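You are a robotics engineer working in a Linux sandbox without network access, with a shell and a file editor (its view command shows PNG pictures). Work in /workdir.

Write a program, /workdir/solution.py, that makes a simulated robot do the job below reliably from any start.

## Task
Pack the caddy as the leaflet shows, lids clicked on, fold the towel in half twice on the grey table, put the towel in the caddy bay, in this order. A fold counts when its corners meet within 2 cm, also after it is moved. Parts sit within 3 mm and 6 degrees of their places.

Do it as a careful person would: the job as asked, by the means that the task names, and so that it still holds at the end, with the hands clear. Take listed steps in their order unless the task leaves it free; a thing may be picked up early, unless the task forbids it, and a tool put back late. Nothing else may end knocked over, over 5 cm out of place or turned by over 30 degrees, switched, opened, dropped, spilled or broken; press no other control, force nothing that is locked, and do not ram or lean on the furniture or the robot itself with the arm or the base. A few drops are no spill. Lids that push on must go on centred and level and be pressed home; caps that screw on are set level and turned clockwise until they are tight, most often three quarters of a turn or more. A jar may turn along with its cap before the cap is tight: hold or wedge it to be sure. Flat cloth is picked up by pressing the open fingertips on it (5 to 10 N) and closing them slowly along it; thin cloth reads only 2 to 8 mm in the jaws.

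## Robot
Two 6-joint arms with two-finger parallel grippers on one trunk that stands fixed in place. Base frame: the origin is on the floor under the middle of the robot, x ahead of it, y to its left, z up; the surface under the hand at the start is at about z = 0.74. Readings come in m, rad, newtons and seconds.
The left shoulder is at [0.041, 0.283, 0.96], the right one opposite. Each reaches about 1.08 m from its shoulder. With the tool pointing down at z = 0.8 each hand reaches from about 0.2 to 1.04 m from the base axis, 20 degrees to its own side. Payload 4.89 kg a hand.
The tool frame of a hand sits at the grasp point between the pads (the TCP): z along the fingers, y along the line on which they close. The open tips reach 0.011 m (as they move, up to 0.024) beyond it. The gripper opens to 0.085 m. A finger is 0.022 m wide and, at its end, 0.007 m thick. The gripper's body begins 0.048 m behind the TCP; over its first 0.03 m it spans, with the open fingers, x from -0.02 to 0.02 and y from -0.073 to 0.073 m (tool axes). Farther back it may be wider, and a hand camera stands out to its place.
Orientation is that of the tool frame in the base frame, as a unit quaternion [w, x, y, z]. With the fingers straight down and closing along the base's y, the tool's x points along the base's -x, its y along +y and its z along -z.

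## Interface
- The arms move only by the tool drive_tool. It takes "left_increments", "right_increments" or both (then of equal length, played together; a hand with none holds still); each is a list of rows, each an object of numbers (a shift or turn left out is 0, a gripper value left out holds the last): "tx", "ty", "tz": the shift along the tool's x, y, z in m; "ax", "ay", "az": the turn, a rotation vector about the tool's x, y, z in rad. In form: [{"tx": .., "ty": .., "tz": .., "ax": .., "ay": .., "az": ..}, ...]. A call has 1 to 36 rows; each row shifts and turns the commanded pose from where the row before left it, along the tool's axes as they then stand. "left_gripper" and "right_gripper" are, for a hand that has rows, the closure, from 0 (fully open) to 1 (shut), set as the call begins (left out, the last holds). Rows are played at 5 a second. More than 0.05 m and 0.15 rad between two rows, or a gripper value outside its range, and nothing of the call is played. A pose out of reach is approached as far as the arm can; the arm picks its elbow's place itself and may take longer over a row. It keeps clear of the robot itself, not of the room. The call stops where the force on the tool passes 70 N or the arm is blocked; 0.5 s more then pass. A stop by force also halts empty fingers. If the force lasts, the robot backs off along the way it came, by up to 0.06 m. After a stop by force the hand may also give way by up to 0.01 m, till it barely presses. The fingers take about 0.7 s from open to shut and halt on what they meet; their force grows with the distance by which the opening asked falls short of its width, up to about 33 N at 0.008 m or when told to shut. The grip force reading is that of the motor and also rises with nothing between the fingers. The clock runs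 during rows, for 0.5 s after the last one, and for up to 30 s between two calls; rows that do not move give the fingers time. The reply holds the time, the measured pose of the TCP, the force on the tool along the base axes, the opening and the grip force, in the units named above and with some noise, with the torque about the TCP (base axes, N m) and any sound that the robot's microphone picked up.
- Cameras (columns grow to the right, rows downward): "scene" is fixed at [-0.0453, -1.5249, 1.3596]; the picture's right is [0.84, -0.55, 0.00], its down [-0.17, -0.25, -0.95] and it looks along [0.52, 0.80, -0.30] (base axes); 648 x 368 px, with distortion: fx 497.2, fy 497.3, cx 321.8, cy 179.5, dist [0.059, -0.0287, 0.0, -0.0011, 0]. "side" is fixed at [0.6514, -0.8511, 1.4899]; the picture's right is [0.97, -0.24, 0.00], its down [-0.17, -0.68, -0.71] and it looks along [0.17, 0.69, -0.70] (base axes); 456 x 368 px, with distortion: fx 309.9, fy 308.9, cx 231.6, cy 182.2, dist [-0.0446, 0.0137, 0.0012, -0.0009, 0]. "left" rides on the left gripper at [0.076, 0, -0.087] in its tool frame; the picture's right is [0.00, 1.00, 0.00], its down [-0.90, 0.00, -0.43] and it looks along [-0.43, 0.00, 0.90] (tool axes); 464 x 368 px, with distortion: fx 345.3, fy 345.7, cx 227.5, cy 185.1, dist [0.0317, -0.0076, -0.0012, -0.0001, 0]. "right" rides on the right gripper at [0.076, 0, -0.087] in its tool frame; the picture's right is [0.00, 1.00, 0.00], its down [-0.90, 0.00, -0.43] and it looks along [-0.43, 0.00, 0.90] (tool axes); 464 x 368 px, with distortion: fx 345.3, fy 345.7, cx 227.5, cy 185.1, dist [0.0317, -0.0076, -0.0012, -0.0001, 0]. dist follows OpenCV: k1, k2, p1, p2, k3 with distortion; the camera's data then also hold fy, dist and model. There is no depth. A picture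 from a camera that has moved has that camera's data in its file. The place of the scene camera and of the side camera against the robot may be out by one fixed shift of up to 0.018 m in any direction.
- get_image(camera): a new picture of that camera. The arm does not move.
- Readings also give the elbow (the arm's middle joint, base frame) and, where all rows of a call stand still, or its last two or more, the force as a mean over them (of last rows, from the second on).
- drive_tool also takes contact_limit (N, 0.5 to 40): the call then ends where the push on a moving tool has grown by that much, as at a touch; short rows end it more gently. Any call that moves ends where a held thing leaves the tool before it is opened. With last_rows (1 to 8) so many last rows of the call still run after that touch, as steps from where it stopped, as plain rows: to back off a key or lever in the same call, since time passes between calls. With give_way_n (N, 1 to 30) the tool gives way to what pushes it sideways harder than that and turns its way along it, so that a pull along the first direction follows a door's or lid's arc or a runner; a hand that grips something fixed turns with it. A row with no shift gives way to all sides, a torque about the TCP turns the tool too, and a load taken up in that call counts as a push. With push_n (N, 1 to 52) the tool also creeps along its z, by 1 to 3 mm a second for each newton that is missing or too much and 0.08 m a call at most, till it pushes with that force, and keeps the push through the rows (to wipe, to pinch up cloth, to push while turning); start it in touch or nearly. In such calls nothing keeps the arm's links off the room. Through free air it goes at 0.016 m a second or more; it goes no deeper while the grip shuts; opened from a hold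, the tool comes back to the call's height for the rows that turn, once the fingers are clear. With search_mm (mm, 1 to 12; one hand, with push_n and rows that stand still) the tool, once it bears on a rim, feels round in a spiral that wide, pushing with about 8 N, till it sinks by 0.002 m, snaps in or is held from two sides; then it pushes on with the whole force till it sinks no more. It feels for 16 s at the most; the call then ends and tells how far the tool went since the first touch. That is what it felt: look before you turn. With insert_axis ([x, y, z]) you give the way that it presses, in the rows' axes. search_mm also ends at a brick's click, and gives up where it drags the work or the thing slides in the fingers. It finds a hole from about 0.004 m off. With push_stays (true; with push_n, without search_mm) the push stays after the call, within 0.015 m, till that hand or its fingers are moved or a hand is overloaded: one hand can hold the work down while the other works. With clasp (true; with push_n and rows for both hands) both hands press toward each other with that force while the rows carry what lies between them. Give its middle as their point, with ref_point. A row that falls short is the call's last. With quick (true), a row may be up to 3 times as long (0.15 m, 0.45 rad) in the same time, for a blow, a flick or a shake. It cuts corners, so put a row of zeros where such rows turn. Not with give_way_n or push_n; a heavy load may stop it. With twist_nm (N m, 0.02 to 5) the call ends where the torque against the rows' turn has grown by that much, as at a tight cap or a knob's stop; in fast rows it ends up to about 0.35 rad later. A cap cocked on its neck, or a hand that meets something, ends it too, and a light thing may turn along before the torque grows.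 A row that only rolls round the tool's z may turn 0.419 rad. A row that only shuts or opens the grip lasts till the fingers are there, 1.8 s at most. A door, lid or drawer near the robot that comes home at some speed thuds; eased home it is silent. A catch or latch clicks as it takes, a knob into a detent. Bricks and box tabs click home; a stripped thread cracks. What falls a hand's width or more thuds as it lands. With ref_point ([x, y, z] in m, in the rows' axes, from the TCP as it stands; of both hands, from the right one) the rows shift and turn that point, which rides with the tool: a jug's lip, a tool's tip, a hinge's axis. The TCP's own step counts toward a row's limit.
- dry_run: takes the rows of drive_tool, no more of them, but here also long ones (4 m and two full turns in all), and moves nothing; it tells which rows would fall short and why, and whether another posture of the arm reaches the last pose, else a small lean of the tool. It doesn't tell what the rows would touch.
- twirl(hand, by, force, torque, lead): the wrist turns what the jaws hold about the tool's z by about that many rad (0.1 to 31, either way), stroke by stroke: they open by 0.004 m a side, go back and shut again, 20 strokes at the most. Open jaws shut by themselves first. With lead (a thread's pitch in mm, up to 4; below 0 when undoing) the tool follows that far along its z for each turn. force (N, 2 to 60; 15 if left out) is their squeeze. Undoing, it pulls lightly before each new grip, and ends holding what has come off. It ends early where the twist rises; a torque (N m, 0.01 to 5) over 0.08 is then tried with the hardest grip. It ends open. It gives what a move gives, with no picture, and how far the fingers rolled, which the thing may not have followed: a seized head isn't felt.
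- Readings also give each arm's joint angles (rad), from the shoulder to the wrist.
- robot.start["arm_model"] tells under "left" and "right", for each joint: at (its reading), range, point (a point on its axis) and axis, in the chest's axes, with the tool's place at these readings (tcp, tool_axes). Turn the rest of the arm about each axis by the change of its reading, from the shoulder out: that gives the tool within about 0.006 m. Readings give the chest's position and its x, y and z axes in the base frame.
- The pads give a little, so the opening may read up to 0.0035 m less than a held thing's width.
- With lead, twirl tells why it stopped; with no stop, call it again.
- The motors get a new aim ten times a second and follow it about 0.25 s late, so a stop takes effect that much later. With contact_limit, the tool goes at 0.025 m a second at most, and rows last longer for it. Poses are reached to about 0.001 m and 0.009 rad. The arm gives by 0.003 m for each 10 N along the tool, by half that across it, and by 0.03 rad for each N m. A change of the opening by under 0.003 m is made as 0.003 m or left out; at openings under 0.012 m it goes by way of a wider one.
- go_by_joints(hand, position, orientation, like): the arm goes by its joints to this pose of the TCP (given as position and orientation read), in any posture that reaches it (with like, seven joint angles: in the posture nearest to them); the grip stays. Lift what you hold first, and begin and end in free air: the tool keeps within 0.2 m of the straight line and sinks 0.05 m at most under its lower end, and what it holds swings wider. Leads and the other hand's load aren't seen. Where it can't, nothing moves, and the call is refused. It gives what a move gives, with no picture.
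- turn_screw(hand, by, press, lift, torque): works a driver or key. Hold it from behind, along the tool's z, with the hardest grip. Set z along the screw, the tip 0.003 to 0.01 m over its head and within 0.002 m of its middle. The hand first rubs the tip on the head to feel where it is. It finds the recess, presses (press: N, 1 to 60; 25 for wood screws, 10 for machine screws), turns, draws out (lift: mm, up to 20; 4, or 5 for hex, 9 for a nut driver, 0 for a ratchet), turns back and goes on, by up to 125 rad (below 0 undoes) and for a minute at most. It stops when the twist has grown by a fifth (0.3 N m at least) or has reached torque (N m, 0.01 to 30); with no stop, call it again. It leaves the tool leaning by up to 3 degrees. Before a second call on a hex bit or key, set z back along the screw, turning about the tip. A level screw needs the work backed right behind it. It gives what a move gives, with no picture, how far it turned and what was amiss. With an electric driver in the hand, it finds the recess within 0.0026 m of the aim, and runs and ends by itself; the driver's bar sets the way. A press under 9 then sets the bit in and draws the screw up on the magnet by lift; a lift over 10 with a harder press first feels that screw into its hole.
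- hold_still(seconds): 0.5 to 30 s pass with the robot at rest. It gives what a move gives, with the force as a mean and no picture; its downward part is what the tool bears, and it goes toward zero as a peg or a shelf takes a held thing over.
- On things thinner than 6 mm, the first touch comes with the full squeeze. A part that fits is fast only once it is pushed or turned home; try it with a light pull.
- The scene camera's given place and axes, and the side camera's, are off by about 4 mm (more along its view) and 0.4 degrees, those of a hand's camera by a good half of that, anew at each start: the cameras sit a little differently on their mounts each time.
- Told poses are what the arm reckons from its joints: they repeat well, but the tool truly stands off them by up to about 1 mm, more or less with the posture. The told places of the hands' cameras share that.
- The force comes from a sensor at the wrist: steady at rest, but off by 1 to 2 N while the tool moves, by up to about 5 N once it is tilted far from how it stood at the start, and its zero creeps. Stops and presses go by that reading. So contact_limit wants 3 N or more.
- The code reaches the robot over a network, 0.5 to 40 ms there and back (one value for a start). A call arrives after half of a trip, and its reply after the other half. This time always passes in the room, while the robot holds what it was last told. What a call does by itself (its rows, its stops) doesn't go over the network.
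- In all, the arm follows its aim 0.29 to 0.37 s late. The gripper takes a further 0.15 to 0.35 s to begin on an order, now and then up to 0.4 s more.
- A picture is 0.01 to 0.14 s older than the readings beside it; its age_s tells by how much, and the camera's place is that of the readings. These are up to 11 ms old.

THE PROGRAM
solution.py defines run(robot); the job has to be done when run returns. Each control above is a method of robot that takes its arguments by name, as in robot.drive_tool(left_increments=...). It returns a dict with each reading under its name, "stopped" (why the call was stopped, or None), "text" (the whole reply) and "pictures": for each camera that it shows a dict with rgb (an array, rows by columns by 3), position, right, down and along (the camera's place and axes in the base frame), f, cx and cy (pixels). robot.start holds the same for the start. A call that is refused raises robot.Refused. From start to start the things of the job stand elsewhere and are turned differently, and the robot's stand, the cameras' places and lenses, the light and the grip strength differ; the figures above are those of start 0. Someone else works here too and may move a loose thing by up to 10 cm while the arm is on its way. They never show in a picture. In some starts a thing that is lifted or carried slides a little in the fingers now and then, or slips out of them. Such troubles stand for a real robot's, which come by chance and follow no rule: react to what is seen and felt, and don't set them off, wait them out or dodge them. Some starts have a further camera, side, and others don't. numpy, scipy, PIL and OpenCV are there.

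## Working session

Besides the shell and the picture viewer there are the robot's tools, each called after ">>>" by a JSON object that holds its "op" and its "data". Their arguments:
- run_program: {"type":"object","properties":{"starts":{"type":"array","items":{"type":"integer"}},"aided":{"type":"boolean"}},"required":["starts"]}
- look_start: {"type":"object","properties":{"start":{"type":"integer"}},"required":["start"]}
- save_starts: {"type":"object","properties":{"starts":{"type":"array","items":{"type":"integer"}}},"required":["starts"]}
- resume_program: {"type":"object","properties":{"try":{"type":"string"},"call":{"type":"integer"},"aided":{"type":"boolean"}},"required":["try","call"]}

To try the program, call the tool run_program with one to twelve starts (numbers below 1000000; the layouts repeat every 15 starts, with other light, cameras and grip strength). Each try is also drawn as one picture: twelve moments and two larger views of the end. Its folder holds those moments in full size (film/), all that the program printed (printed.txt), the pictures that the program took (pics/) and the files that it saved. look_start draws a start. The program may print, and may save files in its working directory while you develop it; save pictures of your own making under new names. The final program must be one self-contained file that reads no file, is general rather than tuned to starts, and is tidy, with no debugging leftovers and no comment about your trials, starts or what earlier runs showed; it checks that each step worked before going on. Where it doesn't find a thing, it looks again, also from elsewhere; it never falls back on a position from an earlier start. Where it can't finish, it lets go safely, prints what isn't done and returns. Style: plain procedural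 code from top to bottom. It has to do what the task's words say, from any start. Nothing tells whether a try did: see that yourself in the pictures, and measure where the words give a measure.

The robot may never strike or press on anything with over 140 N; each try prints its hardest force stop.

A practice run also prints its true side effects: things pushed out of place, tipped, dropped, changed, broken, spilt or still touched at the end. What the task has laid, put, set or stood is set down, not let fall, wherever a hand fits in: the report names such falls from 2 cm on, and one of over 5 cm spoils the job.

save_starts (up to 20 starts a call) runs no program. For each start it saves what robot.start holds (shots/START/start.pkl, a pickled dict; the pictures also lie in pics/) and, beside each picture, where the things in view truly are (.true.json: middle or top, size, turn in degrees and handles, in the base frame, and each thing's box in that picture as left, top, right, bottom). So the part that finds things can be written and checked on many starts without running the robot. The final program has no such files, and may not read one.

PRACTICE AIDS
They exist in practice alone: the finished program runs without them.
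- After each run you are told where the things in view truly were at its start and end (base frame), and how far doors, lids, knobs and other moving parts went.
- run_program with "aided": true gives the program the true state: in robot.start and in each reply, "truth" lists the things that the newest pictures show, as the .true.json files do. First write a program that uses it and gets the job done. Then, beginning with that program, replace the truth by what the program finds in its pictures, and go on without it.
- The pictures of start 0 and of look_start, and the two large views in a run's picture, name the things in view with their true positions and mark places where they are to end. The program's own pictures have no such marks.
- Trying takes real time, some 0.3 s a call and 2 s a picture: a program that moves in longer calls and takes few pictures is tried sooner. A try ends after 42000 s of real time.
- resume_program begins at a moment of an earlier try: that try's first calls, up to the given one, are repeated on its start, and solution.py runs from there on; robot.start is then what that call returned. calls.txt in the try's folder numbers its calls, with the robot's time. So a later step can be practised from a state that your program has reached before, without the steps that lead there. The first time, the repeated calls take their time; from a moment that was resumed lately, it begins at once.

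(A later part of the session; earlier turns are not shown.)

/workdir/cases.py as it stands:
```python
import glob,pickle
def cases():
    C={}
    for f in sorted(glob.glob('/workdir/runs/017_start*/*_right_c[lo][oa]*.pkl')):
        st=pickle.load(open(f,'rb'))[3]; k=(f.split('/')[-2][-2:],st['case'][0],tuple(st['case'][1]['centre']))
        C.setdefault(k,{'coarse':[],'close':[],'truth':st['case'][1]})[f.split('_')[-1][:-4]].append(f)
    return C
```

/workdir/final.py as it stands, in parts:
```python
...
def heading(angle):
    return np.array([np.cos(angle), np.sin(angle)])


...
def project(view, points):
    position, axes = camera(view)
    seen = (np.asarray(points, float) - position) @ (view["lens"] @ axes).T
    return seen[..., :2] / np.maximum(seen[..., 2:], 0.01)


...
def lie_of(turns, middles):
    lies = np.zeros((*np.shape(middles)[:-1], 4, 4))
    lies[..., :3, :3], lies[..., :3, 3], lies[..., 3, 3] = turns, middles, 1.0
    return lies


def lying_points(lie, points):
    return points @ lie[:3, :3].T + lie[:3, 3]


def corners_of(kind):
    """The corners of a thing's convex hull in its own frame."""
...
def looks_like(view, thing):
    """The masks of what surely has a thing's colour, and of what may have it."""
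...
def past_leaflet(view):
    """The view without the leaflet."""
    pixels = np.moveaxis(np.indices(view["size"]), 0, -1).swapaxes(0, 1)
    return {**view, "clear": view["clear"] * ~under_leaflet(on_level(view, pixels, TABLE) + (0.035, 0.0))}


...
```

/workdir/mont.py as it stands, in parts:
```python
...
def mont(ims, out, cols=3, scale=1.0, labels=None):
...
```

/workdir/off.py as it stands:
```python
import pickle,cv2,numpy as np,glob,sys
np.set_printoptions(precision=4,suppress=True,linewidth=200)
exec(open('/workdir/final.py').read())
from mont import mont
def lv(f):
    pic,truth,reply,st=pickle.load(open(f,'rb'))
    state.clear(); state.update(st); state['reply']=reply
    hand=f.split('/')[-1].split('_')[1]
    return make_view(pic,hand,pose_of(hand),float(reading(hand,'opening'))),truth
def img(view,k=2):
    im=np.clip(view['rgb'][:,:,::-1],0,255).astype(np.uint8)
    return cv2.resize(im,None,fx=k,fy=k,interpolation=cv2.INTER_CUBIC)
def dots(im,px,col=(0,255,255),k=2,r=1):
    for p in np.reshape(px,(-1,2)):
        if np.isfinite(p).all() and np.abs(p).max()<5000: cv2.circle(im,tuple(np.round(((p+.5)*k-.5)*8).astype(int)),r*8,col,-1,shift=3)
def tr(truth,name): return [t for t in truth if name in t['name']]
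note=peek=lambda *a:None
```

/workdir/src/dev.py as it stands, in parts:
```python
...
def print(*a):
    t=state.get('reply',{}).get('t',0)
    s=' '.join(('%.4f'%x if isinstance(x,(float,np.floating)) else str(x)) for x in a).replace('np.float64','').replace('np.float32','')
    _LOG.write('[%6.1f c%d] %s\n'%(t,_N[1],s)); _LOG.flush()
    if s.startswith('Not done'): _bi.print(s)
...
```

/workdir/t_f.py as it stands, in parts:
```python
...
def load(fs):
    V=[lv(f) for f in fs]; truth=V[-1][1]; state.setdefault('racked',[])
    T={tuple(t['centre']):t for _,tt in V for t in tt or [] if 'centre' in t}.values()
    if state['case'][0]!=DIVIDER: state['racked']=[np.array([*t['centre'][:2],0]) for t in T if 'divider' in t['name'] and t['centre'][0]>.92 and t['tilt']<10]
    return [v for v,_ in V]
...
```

View /workdir/v/bottle.png

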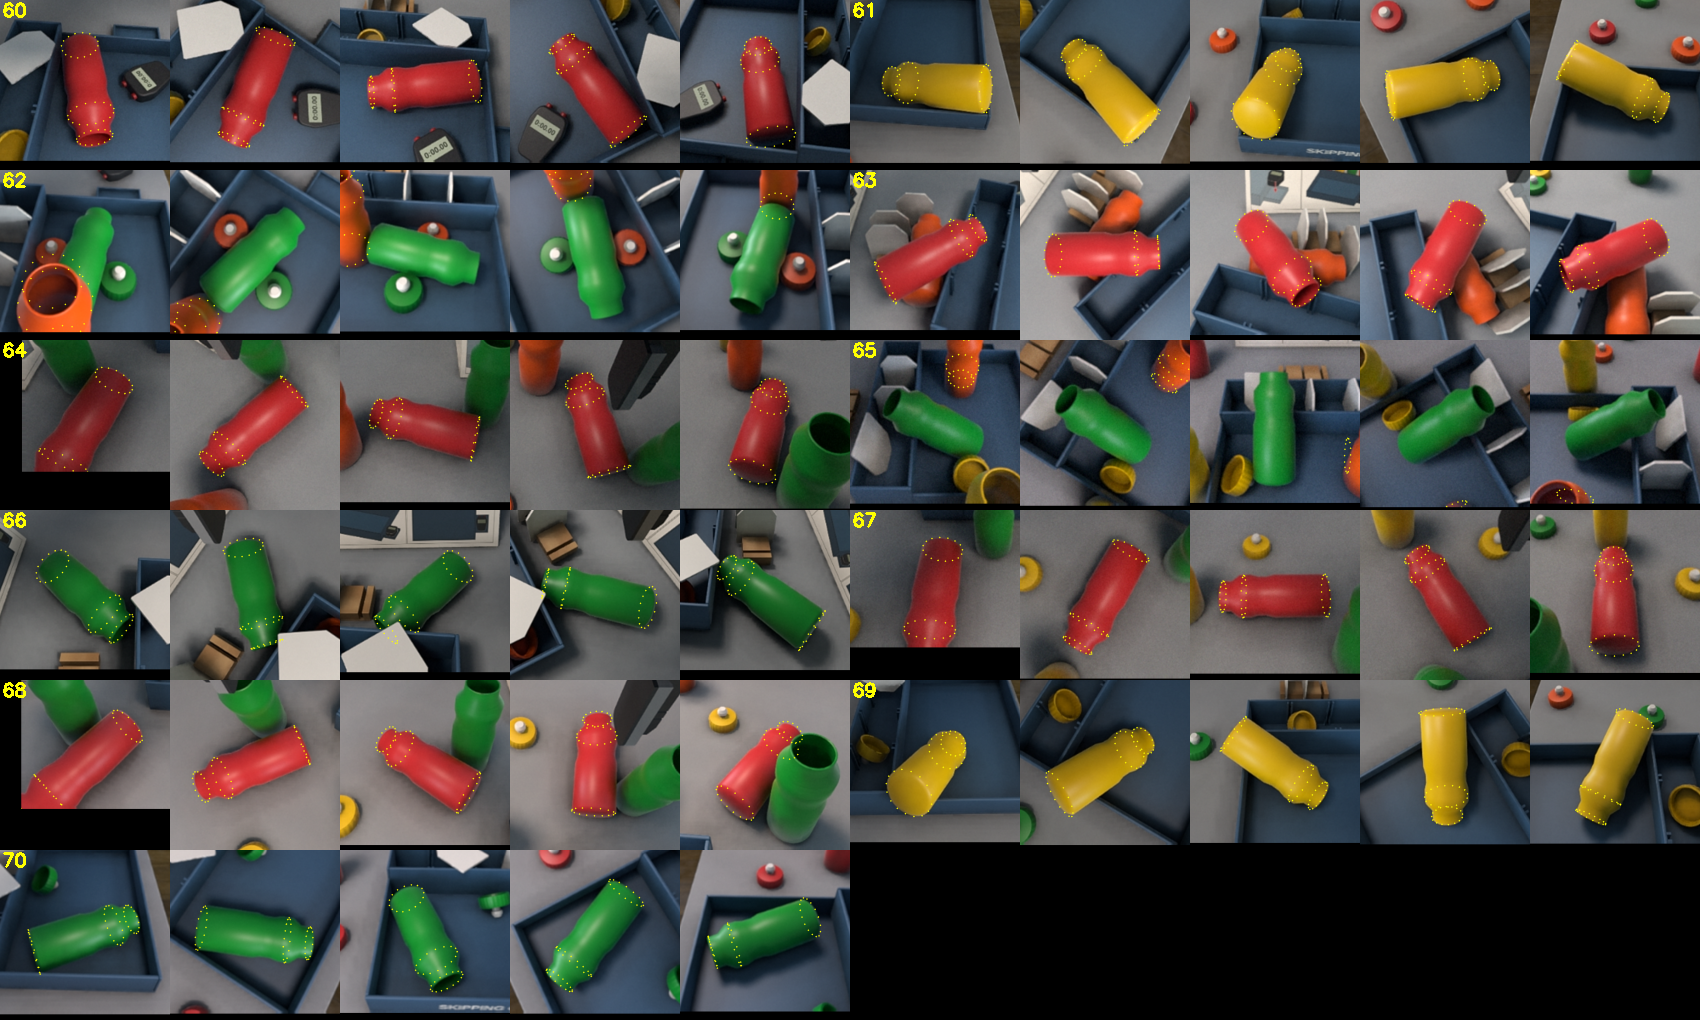

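View /workdir/v/stopwatch.png

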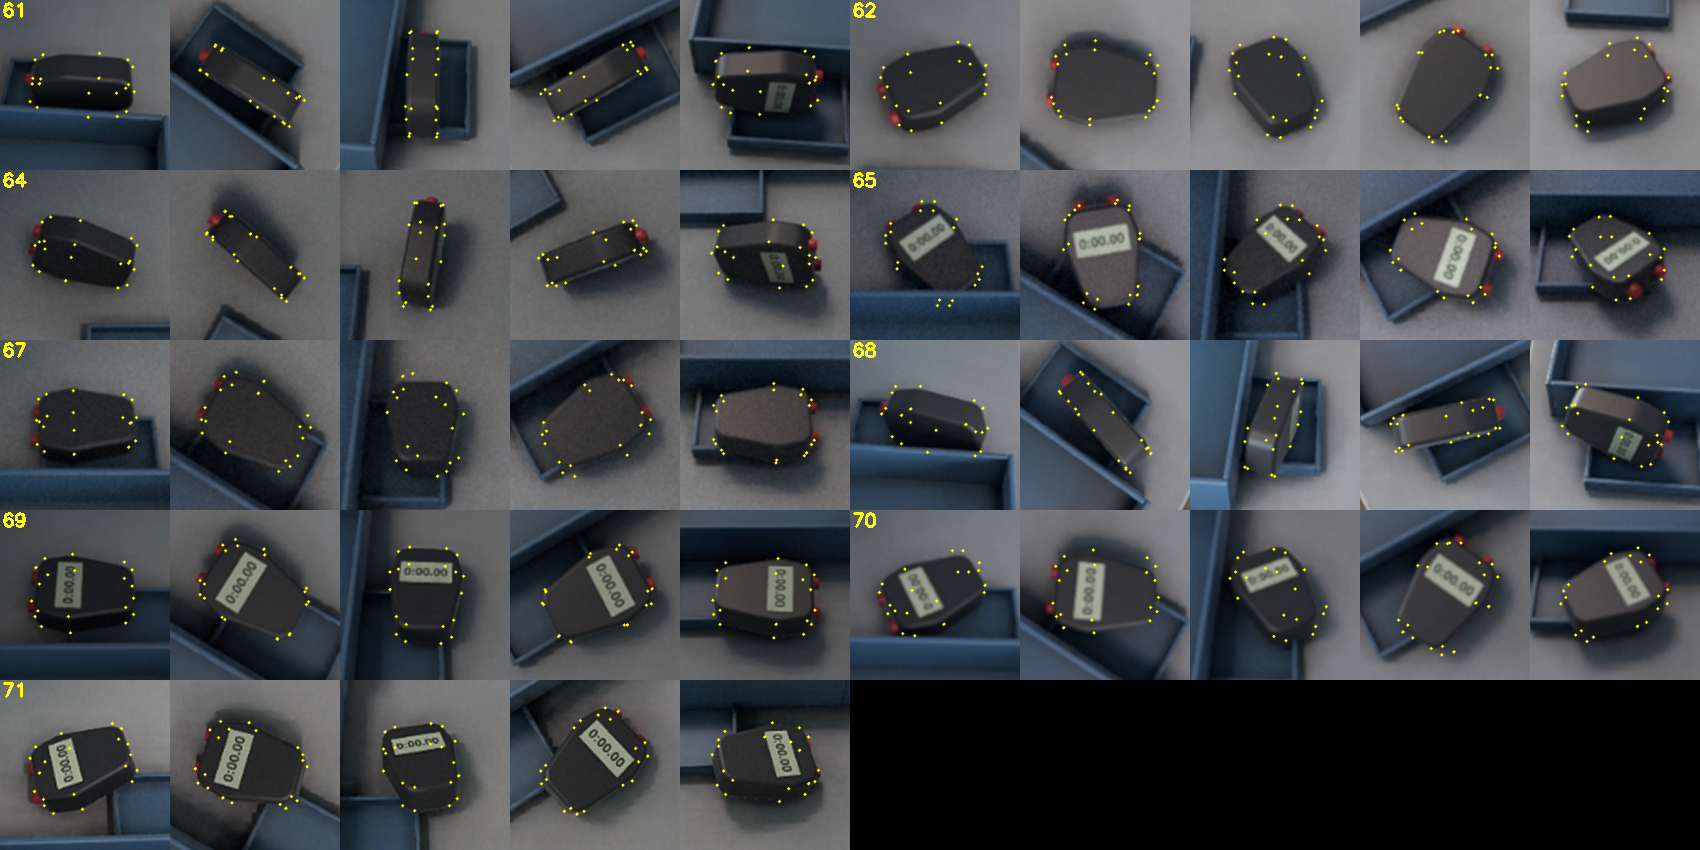

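```bash
cd /workdir && cat > t_g.py <<'E'
exec(open('t_f.py').read().split("rows=[]")[0])
from scipy.optimize import minimize
D=[]
for k,c in cases().items():
    if k[1][0]!='stopwatch': continue
    t=c['truth']; print(k[0],{a:t[a] for a in t if a not in('box','name')})
    V=[past_leaflet(v) for v in load(c['close'])]
    for view in V:
        colours = np.log(cv2.GaussianBlur(view["rgb"], (0, 0), 0.8) + 8)
        view["looks"] = np.dstack([colours, looks_like(view, k[1])[1], view["clear"]]).astype(np.float32)
    if k[0] in('62','69','70','67'):
        lie=pickle.load(open('v/lie_%s_stopwatch.pkl'%k[0],'rb')); a=np.radians(t['yaw']+90)
        if heading(a)@lie[:2,0]<0: a+=np.pi
        lie=lie_of(Rotation.from_rotvec([0,0,a]).as_matrix(),np.array(t['centre']))
        r=[]
        for v in V:
            im=img(v,4); p=project(v,t['centre']).round().astype(int); h=55
            dots(im,project(v,lying_points(lie,corners_of('stopwatch'))),k=4,r=2)
            r.append(im[4*(p[1]-h):4*(p[1]+h),4*(p[0]-h):4*(p[0]+h)][::-1,::-1].copy())
        D+=r
mont([cv2.convertScaleAbs(d,alpha=1.6) for d in D[:15]],'v/g.png',5,.85)
E
python3 t_g.py
```

```text
61 {'centre': [0.672, -0.572, 0.77], 'size': [0.049, 0.064, 0.02], 'yaw': 178.0, 'tilt': 90, 'foot_top_z': [0.742, 0.797]}
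62 {'centre': [0.693, -0.651, 0.75], 'size': [0.049, 0.064, 0.02], 'yaw': 115.0, 'tilt': 180, 'foot_top_z': [0.74, 0.76]}
64 {'centre': [0.75, -0.684, 0.762], 'size': [0.049, 0.064, 0.02], 'yaw': -10.0, 'tilt': 90, 'foot_top_z': [0.732, 0.793]}
65 {'centre': [0.729, -0.485, 0.761], 'size': [0.049, 0.064, 0.02], 'yaw': -140.0, 'tilt': 13, 'foot_top_z': [0.744, 0.779]}
67 {'centre': [0.724, -0.539, 0.762], 'size': [0.049, 0.064, 0.02], 'yaw': 90.0, 'tilt': 180, 'foot_top_z': [0.752, 0.772]}
68 {'centre': [0.667, -0.548, 0.771], 'size': [0.049, 0.064, 0.02], 'yaw': 163.0, 'tilt': 90, 'foot_top_z': [0.74, 0.801]}
69 {'centre': [0.721, -0.679, 0.762], 'size': [0.049, 0.064, 0.02], 'yaw': -92.0, 'tilt': 0, 'foot_top_z': [0.752, 0.772]}
70 {'centre': [0.718, -0.518, 0.762], 'size': [0.049, 0.064, 0.02], 'yaw': -65.0, 'tilt': 0, 'foot_top_z': [0.752, 0.772]}
71 {'centre': [0.779, -0.501, 0.758], 'size': [0.049, 0.064, 0.02], 'yaw': -77.0, 'tilt': 14, 'foot_top_z': [0.739, 0.776]}
```

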